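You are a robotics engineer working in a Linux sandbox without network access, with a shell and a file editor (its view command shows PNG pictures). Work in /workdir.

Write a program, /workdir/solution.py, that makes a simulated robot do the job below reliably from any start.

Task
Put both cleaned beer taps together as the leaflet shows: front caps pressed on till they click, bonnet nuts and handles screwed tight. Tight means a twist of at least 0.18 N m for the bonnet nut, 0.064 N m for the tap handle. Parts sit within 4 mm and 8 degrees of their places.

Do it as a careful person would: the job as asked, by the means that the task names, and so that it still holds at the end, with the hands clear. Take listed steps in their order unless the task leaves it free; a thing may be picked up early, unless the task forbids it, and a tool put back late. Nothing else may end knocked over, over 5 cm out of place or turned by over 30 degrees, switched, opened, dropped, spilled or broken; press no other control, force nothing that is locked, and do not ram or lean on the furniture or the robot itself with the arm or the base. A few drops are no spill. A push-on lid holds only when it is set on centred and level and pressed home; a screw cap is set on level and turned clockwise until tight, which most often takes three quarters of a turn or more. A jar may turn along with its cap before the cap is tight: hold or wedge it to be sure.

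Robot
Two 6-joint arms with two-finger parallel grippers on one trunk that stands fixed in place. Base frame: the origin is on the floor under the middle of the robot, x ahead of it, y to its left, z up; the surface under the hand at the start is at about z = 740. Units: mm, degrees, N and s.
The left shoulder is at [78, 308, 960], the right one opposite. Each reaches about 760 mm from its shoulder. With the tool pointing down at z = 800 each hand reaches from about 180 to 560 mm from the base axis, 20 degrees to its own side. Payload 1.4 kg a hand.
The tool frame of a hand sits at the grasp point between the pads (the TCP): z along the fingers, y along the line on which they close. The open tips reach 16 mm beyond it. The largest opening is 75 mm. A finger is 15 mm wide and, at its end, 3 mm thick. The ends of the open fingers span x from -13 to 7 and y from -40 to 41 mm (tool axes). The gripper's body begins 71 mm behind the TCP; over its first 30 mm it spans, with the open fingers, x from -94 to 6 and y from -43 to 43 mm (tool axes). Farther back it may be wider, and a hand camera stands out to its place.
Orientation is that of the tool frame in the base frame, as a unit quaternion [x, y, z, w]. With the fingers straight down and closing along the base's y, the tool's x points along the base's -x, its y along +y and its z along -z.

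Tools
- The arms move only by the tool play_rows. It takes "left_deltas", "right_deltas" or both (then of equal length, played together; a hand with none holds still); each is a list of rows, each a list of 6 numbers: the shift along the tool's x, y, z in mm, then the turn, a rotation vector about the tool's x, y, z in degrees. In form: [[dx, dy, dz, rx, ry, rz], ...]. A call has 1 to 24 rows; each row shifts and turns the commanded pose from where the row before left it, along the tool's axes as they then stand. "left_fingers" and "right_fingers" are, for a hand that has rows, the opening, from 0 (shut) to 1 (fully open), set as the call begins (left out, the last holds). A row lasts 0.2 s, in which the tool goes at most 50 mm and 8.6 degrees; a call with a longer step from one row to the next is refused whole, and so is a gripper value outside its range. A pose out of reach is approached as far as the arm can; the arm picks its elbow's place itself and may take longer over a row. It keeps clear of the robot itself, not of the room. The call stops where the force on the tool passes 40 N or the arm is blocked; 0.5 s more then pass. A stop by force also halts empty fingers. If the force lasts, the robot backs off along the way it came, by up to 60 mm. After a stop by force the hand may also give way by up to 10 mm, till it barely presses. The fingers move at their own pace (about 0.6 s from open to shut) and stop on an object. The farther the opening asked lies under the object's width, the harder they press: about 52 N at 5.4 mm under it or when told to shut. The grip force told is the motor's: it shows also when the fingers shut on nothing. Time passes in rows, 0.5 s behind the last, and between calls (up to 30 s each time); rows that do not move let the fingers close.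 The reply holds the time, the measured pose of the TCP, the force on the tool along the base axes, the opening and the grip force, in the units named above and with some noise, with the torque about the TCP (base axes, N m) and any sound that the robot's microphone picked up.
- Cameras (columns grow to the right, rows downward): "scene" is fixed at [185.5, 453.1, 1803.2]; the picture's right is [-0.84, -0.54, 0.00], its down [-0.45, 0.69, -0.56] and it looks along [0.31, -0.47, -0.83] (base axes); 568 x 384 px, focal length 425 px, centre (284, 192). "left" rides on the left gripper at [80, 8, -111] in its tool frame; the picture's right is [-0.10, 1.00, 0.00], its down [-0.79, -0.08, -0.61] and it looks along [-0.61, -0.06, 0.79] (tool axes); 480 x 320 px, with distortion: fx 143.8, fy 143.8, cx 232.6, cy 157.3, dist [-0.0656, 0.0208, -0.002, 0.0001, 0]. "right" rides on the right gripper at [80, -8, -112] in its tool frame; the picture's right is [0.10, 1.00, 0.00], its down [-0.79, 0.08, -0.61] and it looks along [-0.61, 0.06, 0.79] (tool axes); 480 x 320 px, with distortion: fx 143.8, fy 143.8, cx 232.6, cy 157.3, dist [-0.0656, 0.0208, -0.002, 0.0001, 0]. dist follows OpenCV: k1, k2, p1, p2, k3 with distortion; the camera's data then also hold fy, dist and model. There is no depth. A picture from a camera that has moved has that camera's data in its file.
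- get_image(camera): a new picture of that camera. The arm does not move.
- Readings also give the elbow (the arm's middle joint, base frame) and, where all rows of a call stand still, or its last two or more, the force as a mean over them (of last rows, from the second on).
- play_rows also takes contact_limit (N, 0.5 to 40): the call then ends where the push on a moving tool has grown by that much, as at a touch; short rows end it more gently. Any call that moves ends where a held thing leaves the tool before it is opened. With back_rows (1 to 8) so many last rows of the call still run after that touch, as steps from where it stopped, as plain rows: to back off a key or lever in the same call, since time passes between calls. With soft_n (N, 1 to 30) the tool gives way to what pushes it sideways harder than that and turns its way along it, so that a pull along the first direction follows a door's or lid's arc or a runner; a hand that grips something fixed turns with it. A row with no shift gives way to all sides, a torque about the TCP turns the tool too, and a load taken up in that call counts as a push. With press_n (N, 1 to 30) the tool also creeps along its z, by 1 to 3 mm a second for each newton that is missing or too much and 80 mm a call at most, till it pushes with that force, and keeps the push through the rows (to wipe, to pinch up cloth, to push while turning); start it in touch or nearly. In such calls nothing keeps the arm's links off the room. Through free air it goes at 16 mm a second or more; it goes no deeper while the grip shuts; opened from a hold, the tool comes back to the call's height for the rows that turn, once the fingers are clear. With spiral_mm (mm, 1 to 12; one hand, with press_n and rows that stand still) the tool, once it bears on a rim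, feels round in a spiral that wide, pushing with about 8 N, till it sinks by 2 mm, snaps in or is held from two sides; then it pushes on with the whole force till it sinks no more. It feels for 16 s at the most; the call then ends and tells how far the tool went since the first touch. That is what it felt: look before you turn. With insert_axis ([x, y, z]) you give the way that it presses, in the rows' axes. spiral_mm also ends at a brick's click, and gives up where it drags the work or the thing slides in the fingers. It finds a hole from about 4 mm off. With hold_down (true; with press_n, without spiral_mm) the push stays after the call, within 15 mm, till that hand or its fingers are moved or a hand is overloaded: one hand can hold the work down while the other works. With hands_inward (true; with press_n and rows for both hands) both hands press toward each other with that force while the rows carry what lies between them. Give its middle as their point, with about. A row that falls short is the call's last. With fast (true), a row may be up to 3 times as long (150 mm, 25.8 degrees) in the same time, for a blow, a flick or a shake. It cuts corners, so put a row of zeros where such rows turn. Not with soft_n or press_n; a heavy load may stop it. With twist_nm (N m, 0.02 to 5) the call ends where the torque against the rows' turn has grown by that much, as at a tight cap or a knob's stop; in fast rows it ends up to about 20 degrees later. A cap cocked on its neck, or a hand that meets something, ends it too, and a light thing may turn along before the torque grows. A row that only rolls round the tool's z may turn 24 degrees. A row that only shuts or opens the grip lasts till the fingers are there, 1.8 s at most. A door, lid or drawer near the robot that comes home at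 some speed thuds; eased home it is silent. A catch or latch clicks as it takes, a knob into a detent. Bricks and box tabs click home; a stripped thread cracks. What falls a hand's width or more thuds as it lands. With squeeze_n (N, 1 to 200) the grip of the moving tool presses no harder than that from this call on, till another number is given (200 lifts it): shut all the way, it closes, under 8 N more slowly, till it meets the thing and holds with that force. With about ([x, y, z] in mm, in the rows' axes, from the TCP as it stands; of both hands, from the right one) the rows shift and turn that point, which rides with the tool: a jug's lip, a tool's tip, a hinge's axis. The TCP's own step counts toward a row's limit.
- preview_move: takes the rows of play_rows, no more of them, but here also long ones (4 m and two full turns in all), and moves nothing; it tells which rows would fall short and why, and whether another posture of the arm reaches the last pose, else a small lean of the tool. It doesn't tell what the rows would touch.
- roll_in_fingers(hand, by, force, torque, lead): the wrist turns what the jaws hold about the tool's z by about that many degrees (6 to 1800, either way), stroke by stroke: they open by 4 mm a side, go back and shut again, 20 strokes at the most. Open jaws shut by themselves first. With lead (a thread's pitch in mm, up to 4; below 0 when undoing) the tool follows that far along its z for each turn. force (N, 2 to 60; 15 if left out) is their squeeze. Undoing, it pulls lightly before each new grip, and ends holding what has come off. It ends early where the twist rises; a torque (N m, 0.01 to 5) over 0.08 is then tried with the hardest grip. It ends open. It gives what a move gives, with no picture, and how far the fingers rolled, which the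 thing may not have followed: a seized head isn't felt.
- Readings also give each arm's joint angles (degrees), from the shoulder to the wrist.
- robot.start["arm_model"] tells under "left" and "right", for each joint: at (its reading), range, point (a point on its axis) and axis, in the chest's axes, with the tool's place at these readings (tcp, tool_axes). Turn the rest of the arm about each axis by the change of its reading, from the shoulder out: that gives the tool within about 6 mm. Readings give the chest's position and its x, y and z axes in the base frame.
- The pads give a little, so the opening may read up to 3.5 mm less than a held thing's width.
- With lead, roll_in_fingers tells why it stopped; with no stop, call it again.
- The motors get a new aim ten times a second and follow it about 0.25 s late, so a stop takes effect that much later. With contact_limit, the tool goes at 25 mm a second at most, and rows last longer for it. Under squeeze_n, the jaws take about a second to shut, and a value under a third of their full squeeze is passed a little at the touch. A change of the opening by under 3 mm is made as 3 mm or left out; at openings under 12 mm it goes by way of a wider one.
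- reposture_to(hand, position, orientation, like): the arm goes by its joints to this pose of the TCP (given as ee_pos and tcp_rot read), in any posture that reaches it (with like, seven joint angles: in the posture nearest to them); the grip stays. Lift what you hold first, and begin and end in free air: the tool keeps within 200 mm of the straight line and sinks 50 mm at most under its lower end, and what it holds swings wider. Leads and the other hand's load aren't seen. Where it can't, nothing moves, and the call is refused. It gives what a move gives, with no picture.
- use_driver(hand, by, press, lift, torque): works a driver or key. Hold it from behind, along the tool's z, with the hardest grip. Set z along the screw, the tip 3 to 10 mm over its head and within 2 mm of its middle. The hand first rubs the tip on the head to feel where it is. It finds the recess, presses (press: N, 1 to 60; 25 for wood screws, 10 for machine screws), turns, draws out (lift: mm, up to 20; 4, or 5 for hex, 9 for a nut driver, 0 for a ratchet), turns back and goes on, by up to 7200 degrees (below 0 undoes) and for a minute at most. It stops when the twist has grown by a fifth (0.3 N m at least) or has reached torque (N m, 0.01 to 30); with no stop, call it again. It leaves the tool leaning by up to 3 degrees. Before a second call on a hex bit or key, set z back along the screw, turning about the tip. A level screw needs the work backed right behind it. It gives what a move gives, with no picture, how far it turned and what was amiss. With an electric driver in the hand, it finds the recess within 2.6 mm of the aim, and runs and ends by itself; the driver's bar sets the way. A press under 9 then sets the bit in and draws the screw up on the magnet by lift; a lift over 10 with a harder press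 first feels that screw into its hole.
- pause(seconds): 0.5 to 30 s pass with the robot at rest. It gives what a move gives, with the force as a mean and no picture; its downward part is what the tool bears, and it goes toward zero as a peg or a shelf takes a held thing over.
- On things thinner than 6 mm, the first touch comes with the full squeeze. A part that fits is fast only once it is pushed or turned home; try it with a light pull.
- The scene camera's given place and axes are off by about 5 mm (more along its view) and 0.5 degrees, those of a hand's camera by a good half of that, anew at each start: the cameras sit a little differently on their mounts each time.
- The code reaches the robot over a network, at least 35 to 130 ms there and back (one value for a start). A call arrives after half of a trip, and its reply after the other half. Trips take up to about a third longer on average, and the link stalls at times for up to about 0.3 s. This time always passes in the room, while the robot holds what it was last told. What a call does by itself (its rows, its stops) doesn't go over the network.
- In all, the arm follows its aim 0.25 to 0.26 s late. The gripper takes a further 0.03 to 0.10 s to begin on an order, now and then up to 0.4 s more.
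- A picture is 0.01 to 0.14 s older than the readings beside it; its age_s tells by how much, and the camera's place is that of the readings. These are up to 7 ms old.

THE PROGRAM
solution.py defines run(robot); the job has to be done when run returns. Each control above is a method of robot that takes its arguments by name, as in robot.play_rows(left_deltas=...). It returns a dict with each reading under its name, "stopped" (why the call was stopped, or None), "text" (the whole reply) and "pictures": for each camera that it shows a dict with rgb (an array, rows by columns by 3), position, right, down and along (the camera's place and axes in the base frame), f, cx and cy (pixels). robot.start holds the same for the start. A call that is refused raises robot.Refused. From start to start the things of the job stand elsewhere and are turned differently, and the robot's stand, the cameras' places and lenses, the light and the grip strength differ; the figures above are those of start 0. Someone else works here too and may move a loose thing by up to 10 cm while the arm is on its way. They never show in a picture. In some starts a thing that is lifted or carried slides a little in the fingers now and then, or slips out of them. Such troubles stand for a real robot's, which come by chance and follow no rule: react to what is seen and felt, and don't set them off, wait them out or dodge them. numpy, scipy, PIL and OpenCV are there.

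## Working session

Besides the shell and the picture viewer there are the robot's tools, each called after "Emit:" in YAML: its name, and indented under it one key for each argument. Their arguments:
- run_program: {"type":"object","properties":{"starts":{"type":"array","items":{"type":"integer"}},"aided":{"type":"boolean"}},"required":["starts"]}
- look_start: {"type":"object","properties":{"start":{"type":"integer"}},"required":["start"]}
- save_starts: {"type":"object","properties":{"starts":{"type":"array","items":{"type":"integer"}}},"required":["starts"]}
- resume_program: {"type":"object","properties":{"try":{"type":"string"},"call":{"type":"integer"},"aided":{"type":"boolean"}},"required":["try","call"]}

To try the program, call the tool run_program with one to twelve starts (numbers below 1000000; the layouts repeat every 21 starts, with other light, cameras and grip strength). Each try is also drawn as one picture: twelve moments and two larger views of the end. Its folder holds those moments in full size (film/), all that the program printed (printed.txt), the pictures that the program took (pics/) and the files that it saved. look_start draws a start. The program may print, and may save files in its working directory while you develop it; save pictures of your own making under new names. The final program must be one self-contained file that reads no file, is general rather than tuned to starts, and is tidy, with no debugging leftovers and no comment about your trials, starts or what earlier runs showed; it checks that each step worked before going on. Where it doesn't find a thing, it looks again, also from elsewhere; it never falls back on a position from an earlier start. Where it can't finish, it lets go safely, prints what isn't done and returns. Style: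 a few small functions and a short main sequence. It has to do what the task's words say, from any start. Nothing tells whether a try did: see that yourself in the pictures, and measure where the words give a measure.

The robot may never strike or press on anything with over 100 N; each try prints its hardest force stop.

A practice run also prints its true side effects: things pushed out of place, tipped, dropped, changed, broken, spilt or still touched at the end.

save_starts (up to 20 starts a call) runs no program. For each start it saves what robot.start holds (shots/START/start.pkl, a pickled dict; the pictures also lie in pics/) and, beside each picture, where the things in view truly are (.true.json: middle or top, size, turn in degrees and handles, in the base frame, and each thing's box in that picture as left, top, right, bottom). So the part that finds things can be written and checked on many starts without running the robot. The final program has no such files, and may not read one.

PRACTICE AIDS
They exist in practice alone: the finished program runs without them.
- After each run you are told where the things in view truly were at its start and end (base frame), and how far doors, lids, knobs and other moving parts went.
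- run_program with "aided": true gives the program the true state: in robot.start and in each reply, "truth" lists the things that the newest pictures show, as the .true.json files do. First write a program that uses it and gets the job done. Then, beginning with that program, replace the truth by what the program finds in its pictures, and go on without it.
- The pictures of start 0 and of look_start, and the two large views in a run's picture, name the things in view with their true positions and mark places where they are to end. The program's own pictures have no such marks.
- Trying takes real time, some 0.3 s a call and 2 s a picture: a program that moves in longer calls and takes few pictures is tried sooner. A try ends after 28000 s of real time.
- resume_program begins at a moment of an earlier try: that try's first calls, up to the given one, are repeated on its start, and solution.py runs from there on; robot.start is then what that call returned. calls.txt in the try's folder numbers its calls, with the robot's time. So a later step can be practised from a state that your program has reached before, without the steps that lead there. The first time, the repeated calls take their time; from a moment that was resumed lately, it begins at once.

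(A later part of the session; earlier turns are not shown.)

View /workdir/pics/a.png

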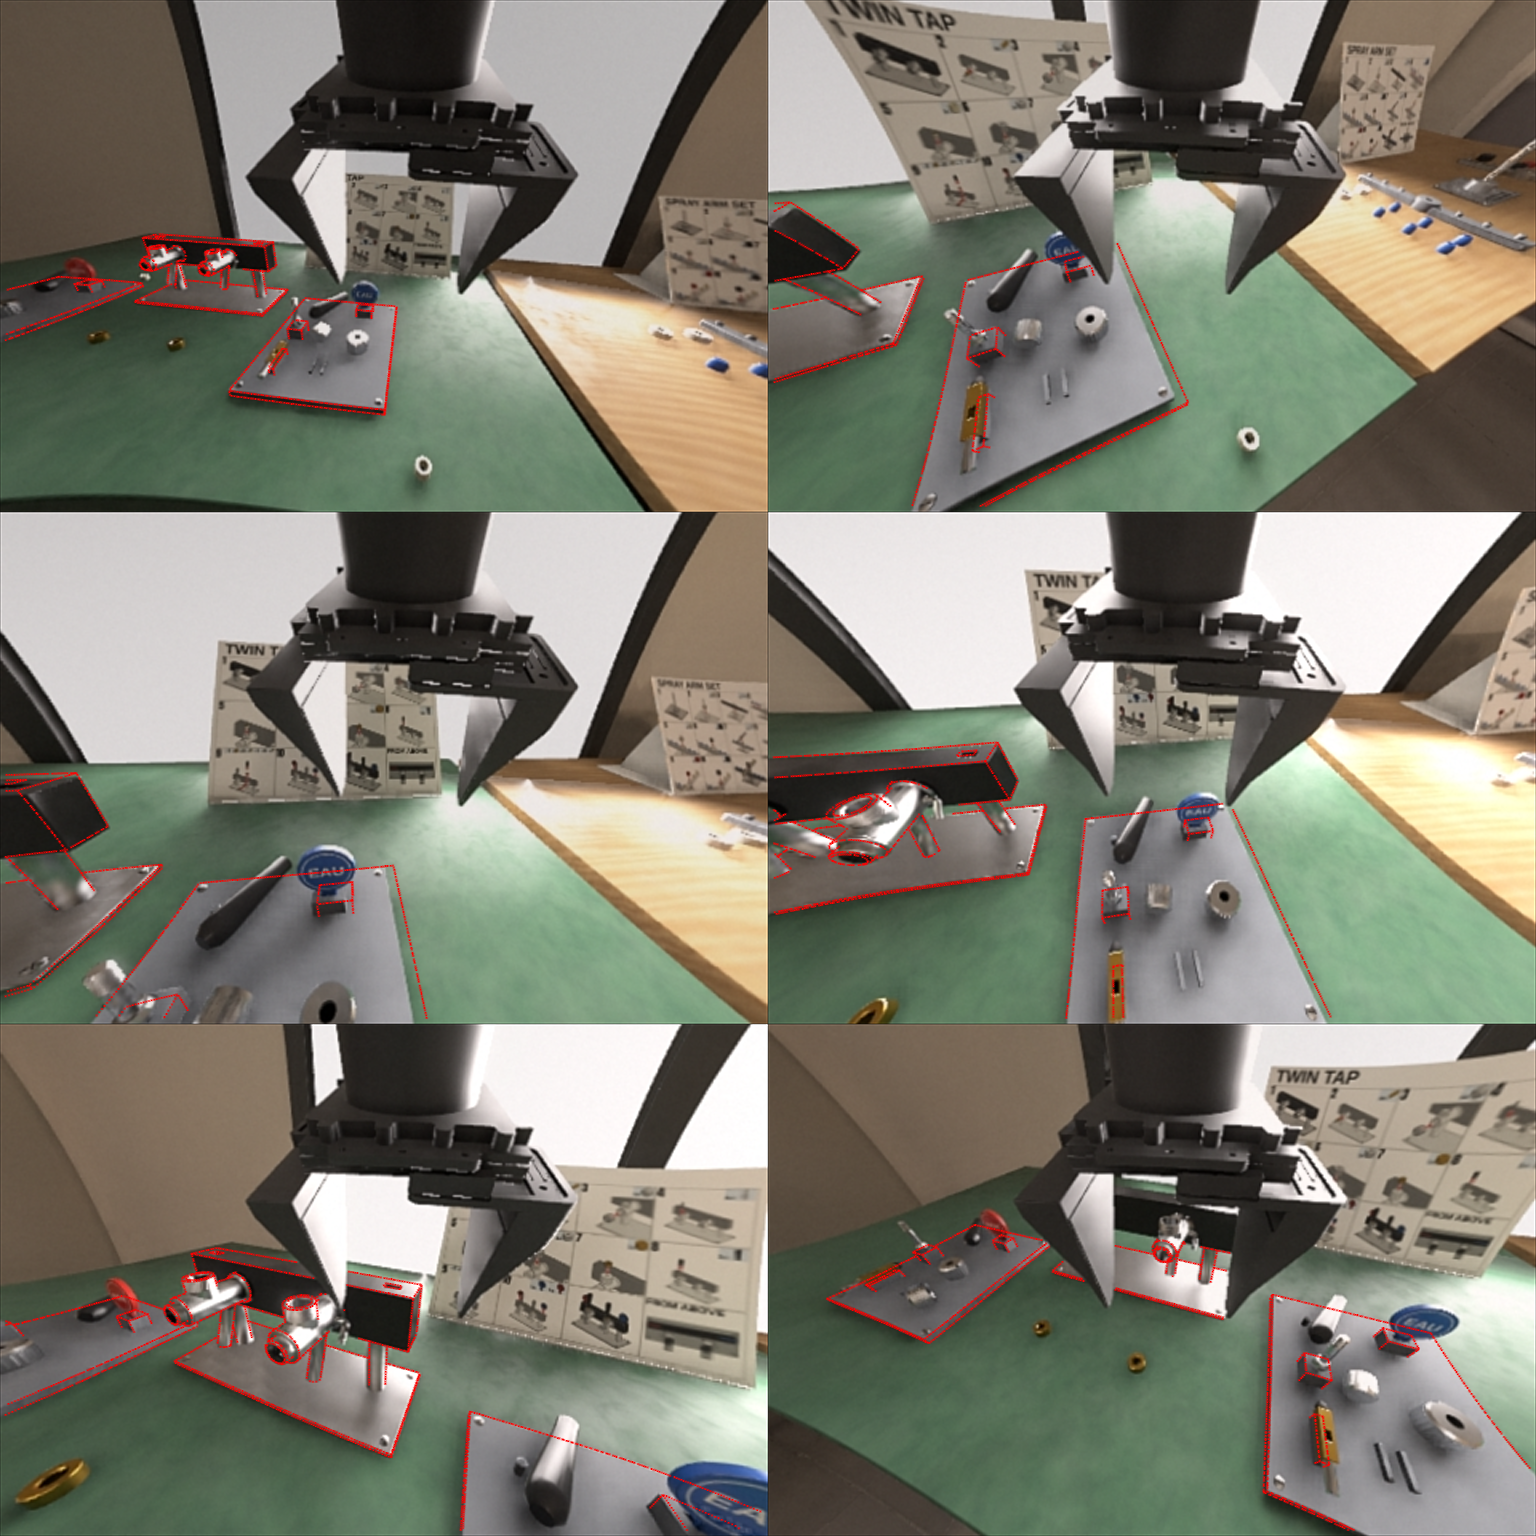

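```bash
cd /workdir; ls -la src; cat mk.sh st.sh
```

```text
total 892
drwxr-xr-x 2 agent agent   4096 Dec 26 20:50 .
drwxr-xr-x 7 agent agent   4096 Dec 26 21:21 ..
-rw-r--r-- 1 agent agent   2183 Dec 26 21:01 aid.py
-rw-r--r-- 1 agent agent   6654 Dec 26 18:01 arm.py
-rw-r--r-- 1 agent agent   6156 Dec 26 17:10 arm0.py
-rw-r--r-- 1 agent agent   2350 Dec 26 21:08 base.py
-rw-r--r-- 1 agent agent   4943 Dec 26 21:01 bench.py
-rw-r--r-- 1 agent agent   1756 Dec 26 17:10 e1.py
-rw-r--r-- 1 agent agent   1866 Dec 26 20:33 e10.py
-rw-r--r-- 1 agent agent   1136 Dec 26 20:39 e11.py
-rw-r--r-- 1 agent agent   2224 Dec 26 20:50 e12.py
-rw-r--r-- 1 agent agent   2435 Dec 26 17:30 e2.py
-rw-r--r-- 1 agent agent   2984 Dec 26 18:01 e3.py
-rw-r--r-- 1 agent agent   3491 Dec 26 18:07 e4.py
-rw-r--r-- 1 agent agent   2314 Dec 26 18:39 e5.py
-rw-r--r-- 1 agent agent   2345 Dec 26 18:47 e6.py
-rw-r--r-- 1 agent agent   1840 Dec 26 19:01 e7.py
-rw-r--r-- 1 agent agent   2427 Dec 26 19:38 e8.py
-rw-r--r-- 1 agent agent   2482 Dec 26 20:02 e9.py
-rw-r--r-- 1 agent agent   9112 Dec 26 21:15 find.py
-rw-r--r-- 1 agent agent   6412 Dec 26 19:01 job0.py
-rw-r--r-- 1 agent agent    701 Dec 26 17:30 m0.py
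-rw-r--r-- 1 agent agent   6397 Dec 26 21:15 models.py
-rw-r--r-- 1 agent agent   6337 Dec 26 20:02 move.py
-rw-r--r-- 1 agent agent    771 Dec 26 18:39 rec.py
-rw-r--r-- 1 agent agent 763269 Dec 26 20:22 st.py
-rw-r--r-- 1 agent agent  10923 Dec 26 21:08 vision.py
#!/bin/sh
cd /workdir/src; for f in "$@"; do cat $f.py; done > ../solution.py; cd ..; python3 -c "import ast;ast.parse(open('solution.py').read())" && wc -l solution.py
#!/usr/bin/env python3
import sys,pickle,zlib,base64
out={}
for run,name in zip(sys.argv[1::2],sys.argv[2::2]):
    st=pickle.load(open(f'/workdir/runs/{run}/{name}.state','rb'));st['start']['pictures'].pop('scene',None)
    out[run+name]=st
open('/workdir/src/st.py','w').write('import zlib, base64\nSTATES = %r\n'%base64.b64encode(zlib.compress(pickle.dumps(out))))
```

```bash
cd /workdir/src; cat base.py vision.py
```

```text
import copy
import functools
import itertools

import cv2
import numpy as np
from scipy.ndimage import gaussian_filter1d
from scipy.spatial import ConvexHull
from scipy.spatial.distance import cdist
from scipy.spatial.transform import Rotation

# ---------------------------------------------------------------- geometry

X, Y, Z = np.eye(3)


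def vec(*v):
    return np.array(v, float)


def norm(v):
    return np.sqrt(np.einsum("...i,...i", v, v))


def unit(v):
    return v / np.maximum(norm(v), 1e-12)[..., None]


def turn(rotvec):
    """Rotation matrix of a rotation vector in degrees."""
    return cv2.Rodrigues(np.radians(np.asarray(rotvec, float)))[0]


def turn_of(R):
    return Rotation.from_matrix(R).as_rotvec(degrees=True)


def frame(p=(0, 0, 0), R=np.eye(3)):
    T = np.eye(4)
    T[:3, :3], T[:3, 3] = R, p
    return T


def spin(rotvec):
    return frame(R=turn(rotvec))


inv = np.linalg.inv


def apply(T, points):
    return np.asarray(points, float) @ T[:3, :3].T + T[:3, 3]


def local(T, points):
    """The points in the frame T."""
    return (points - T[:3, 3]) @ T[:3, :3]


def shifted(T, by):
    return frame(T[:3, 3] + by, T[:3, :3])


def nudged(T, step, pivot=None):
    """T turned by step[3:] about the pivot (else its own origin) and shifted by step[:3], along the outer axes."""
    pivot = T[:3, 3] if pivot is None else pivot
    R = turn(step[3:])
    return frame(pivot + R @ (T[:3, 3] - pivot) + step[:3], R @ T[:3, :3])


def step_to(A, B):
    """The step for which nudged(A, step) is B."""
    return np.r_[B[:3, 3] - A[:3, 3], turn_of(B[:3, :3] @ A[:3, :3].T)]


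def glide(poses, speed):
    """Poses along straight lines through the given ones, at most speed apart, easing in and out."""
    steps = [step_to(A, B) for A, B in zip(poses, poses[1:])]
    ends = np.cumsum([0] + [max(norm(s[:3]), norm(s[3:]) * 5.5, .01) for s in steps])
    eased = np.sin(np.linspace(-np.pi / 2, np.pi / 2, int(ends[-1] / speed * 1.5) + 3)[1:]) / 2 + .5
    places = np.interp(eased * ends[-1], ends, range(len(ends))) * .999999
    return np.array([nudged(poses[int(t)], steps[int(t)] * (t % 1)) for t in places])


def tool(p, yaw=0, pitch=0):
    """Tool pose whose z leans by pitch from straight down toward the heading yaw."""
    return frame(p, turn(Z * yaw) @ turn(-Y * pitch) @ np.diag([-1., 1, -1]))


# ---------------------------------------------------------------- shapes, and matching them to pictures

ANY, NOT_GREEN, BRIGHT, DARK = vec(0, 0, 0), vec(1.5, -3, 1.5), vec(.4, .2, .4), vec(-.3, -.4, -.3)


def edge(a, b, n1=X, n2=-X, cue=ANY, trust=1.):
    """Marks along the edge from a to b between faces with the normals n1 and n2; without those, a bare line."""
    a, b = np.array(a, float), np.array(b, float)
    n = int(norm(b - a) / 1.2) + 1
    return np.c_[a + (b - a) * (np.arange(n)[:, None] + .5) / n, np.tile(np.r_[(b - a) / n, n1, n2, cue, trust], (n, 1))]


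class Solid:
    """Convex solid. cue: colour weights that are higher inside its outline than outside; trust: weight of its edges."""

    def __init__(self, corners, cue=ANY, trust=1.):
        self.corners, self.cue, self.trust = np.array(corners, float), cue, trust
        hull = ConvexHull(self.corners)
        self.planes = np.unique(hull.equations.round(5), axis=0)
        marks = []
        for i, j in zip(*np.nonzero(hull.neighbors > np.arange(len(hull.neighbors))[:, None])):
            a, b = hull.points[np.delete(hull.simplices[i], j)]
            n1, n2 = hull.equations[[i, hull.neighbors[i, j]], :3]
            if n1 @ n2 < .9999:
                marks.append(edge(a, b, n1, n2, cue, trust))
        self.marks = np.vstack(marks)


def box(x, y, z, *look):
    return Solid(list(itertools.product(x, y, z)), *look)


def rod(a, b, radii, *look, sides=20):
    """Cylinder or cone from a to b."""
    a, b = np.array(a, float), np.array(b, float)
    u, v = np.linalg.svd([b - a])[2][1:]
    ring = np.array([u * np.cos(t) + v * np.sin(t) for t in np.arange(sides) * 2 * np.pi / sides])
    radii = np.broadcast_to(radii, 2)
    return Solid(np.vstack([a + radii[0] * ring, b + radii[1] * ring]), *look)


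class Shape:
    """Rigid set of solids and bare lines."""

    def __init__(self, solids, lines=()):
        self.solids = solids
        self.marks = np.vstack([np.zeros((0, 16))] + [s.marks for s in solids if s.trust] + list(lines))
        self.balls = np.reshape([np.r_[s.corners.mean(0), norm(s.corners - s.corners.mean(0)).max()] for s in solids], (-1, 4))

    def hides(self, eye, points, margin):
        """Which points lie behind a solid grown by margin."""
        hidden = np.zeros(len(points), bool)
        rays, centres = unit(points - eye), self.balls[:, :3] - eye
        near = (centres ** 2).sum(1) - np.maximum(rays @ centres.T, 0) ** 2 < (self.balls[:, 3] + 2 * abs(margin)) ** 2
        for i in np.flatnonzero(near.any(0)):
            planes, chosen = self.solids[i].planes, near[:, i]
            a = (planes[:, :3] @ eye + planes[:, 3] - margin)[:, None]
            b = planes[:, :3] @ points[chosen].T + planes[:, 3:] - margin
            t = a / (a - b + 1e-9)
            enter = np.where(a > 0, np.where(b < 0, t, 2), 0).max(0)
            hidden[chosen] |= enter < np.where((a < 0) & (b > 0), t, 1).min(0)
        return hidden

    def gaps(self, points, most):
        """Distance of each point from the solids, told up to most."""
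        gaps = np.full(len(points), float(most))
        near = cdist(self.balls[:, :3], points) < self.balls[:, 3:] + most
        for i in np.flatnonzero(near.any(1)):
            planes, chosen = self.solids[i].planes, near[i]
            gaps[chosen] = np.minimum(gaps[chosen], (planes[:, :3] @ points[chosen].T + planes[:, 3:]).max(0))
        return gaps


class Picture:
    """A picture with its camera's pose; screens lists the (shape, pose, margin) that block parts of the view."""

    def __init__(self, shot):
        self.rgb = shot["rgb"].astype(np.float32)
        self.pose = frame(shot["position"], Rotation.from_matrix(np.transpose([shot["right"], shot["down"], shot["along"]])).as_matrix())
        self.f, self.centre = shot["f"], vec(shot["cx"], shot["cy"])
        self.dist = np.array(shot.get("dist", np.zeros(5)), float)
        self.screens = []

    @property
    def eye(self):
        return self.pose[:3, 3]

    def pixels(self, points):
        """Where the points show; far outside for those that the lens cannot see."""
        c = (points - self.eye) @ self.pose[:3, :3]
        depth = np.maximum(c[..., 2], np.hypot(c[..., 0], c[..., 1]) / 2.6)
        x, y = c[..., 0] / depth, c[..., 1] / depth
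        k1, k2, p1, p2, k3 = self.dist
        r2 = x * x + y * y
        g = 1 + r2 * (k1 + r2 * (k2 + r2 * k3))
        return self.centre + self.f * np.stack([x * g + 2 * p1 * x * y + p2 * (r2 + 2 * x * x),
                                                y * g + p1 * (r2 + 2 * y * y) + 2 * p2 * x * y], -1)

    def inside(self, uv, border=3):
        return ((uv > border) & (uv < vec(*self.rgb.shape[1::-1]) - 1 - border)).all(-1)

    def screened(self, points):
        hidden = np.zeros(len(points), bool)
        for shape, pose, margin in self.screens:
            hidden |= shape.hides(local(pose, self.eye), local(pose, points), margin)
        return hidden

    def toward(self, point, radius):
        """The picture with only those screens that matter near this point."""
        view = copy.copy(self)
        view.screens = [(shape, pose, margin) for shape, pose, margin in self.screens
                        if shape.hides(local(pose, self.eye), local(pose, [point]), radius)[0]]
        return view

    def colours(self, uv):
        flat = uv.reshape(len(uv), -1, 2).astype(np.float32)
        return cv2.remap(self.rgb, flat, None, cv2.INTER_CUBIC, borderMode=cv2.BORDER_REPLICATE).reshape(uv.shape[:-1] + (3,))

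    def outline(self, shape, pose, most):
        """Visible edge points of a shape: places, pixels, outward normals in the picture, cues and trusts."""
        eye, m = local(pose, self.eye), shape.marks
        sight = unit(eye - m[:, :3])
        facing = np.c_[(sight * m[:, 6:9]).sum(1), (sight * m[:, 9:12]).sum(1)]
        rim = facing[:, 0] * facing[:, 1] < 0
        keep = rim | ((facing.min(1) > 0) & ((m[:, 6:9] * m[:, 9:12]).sum(1) < .8))
        m, rim = m[keep], rim[keep]
        points = apply(pose, m[:, :3])
        uv = self.pixels(points)
        along = self.pixels(apply(pose, m[:, :3] + m[:, 3:6] * .1)) - uv
        length = norm(along) * 10 * self.inside(uv)
        spacing = max(1.5, length.sum() / most)
        i = np.flatnonzero(np.diff(np.cumsum(length) // spacing, prepend=0))
        i = i[~(shape.hides(eye, m[i, :3], -.1) | self.screened(points[i]))]
        normals = unit(along[i])[:, ::-1] * (1, -1)
        outward = self.pixels(apply(pose, m[i, :3] + .1 * (m[i, 6:9] + m[i, 9:12]))) - uv[i]
        normals *= np.where((outward * normals).sum(1) < 0, -1, 1)[:, None]
        return points[i], uv[i], normals, m[i, 12:15] * rim[i, None], m[i, 15] * np.where(rim[i], 1, .6) * spacing / 1.5

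    def edges_across(self, uv, normals, cues, reach):
        """Offsets and strengths of the clearest edges on each normal."""
        s = np.arange(-reach - 2, reach + 2.01, .5)
        sideways = normals[:, None, None, ::-1] * (1, -1) * vec(-1, 0, 1)[:, None]
        strip = self.colours(uv[:, None, None] + s[:, None, None] * normals[:, None, None] + sideways)
        profile = strip.mean(2)
        slope = gaussian_filter1d(profile, 1.1, axis=1, order=1) * 2
        size = np.where(cues.any(1)[:, None], -(slope * cues[:, None]).sum(2), norm(slope) / 1.7)
        askew = (norm(strip[:, :, 2] - strip[:, :, 0]) / 2 / (norm(slope) + 3)) ** 2
        contrast = np.maximum(size - 1.5, 0) / (profile.mean(2) + 40)
        a, b, c = size[:, :-2], size[:, 1:-1], size[:, 2:]
        strength = (contrast / (contrast + .05) * np.exp(-askew / .3))[:, 1:-1] * ((b > a) & (b >= c))
        offset = s[1:-1] + .25 * (a - c) / np.minimum(a - 2 * b + c, -1e-6)
        best = np.argsort(-strength, 1)[:, :2 + int(reach / 4)]
        return np.take_along_axis(offset, best, 1), np.take_along_axis(strength, best, 1)


def align(A, offsets, strengths, trust, seeds, widths):
    """Climbs from each seed x to where the shifts A x meet edges; gives the best x, its score and the edges' weights."""
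    x = seeds
    squares = (A[:, :, None] * A[:, None]).reshape(len(A), -1)
    for width in widths:
        miss = offsets - (x @ A.T)[..., None]
        pull = strengths * np.exp(-.5 * np.minimum((miss / width) ** 2, 50))
        total = pull.sum(2) + .15
        weight = (1 - .15 / total) * trust
        score = np.log(total / .15) @ trust - (x ** 2).sum(1) / 2
        H = (weight @ squares).reshape(len(x), x.shape[1], -1) / width ** 2 + np.eye(x.shape[1])
        g = ((pull * miss).sum(2) / total * trust) @ A / width ** 2 - x
        x = x + np.linalg.solve(H, g[..., None])[..., 0]
    best = score.argmax()
    return x[best], score[best], weight[best]


class Match:
    """Pose of a shape from its edges in pictures. The columns of freedom are the steps by which it may be off."""

    def __init__(self, pictures, shape, pose, freedom, pivot=None, most=700, limits=(24, 5, 1.5)):
        self.pose, self.step, self.support, self.seen, self.score = pose, np.zeros(6), 0, 0, 0
        self.information = np.zeros((6, 6))
        pivot = pose[:3, 3] if pivot is None else pivot
        x = np.zeros(freedom.shape[1])
        for limit in limits:
            views = [(p,) + p.outline(shape, self.pose, most / len(pictures) * (.6 if limit > 5 else 1)) for p in pictures]
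            views = [v for v in views if len(v[1])]
            if not views:
                return
            J = np.vstack([self.shifts(p, points, uv, normals, pivot + self.step[:3]) for p, points, uv, normals, *_ in views])
            A = J @ freedom
            spread = np.percentile(norm(A), 80)
            reach = np.clip(np.ceil(3 * spread), 1.5, limit)
            offsets, strengths = map(np.vstack, zip(*[p.edges_across(uv, normals, cues, reach) for p, _, uv, normals, cues, _ in views]))
            trust = np.concatenate([v[-1] for v in views])
            self.seen = trust.sum()
            trust = trust * min(.5, 100 / trust.sum())
            seeds = x + np.random.default_rng(0).normal(size=(1 + int(8 * reach) * (limit > 5), len(x))) * 1.2
            seeds[0] = x
            widths = np.r_[np.geomspace(max(reach / 4, .6), .6, 8), .5, .5]
            x, self.score, weight = align(A, offsets + (A @ x)[:, None], strengths, trust, seeds, widths)
            self.step = freedom @ x
            self.pose = nudged(pose, self.step, pivot)
        self.information = J.T @ (J * weight[:, None]) / .5 ** 2
        self.support = weight.sum() / trust.sum()
        self.views, self.weight = views, weight / trust

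    @staticmethod
    def shifts(picture, points, uv, normals, pivot):
        """How far each edge point moves along its normal for a unit step of the shape."""
        slope = ((picture.pixels(points + .05 * np.eye(3)[:, None]) - uv) * normals).sum(2).T / .05
        return np.c_[slope, np.radians(np.cross(points - pivot, slope))]
```

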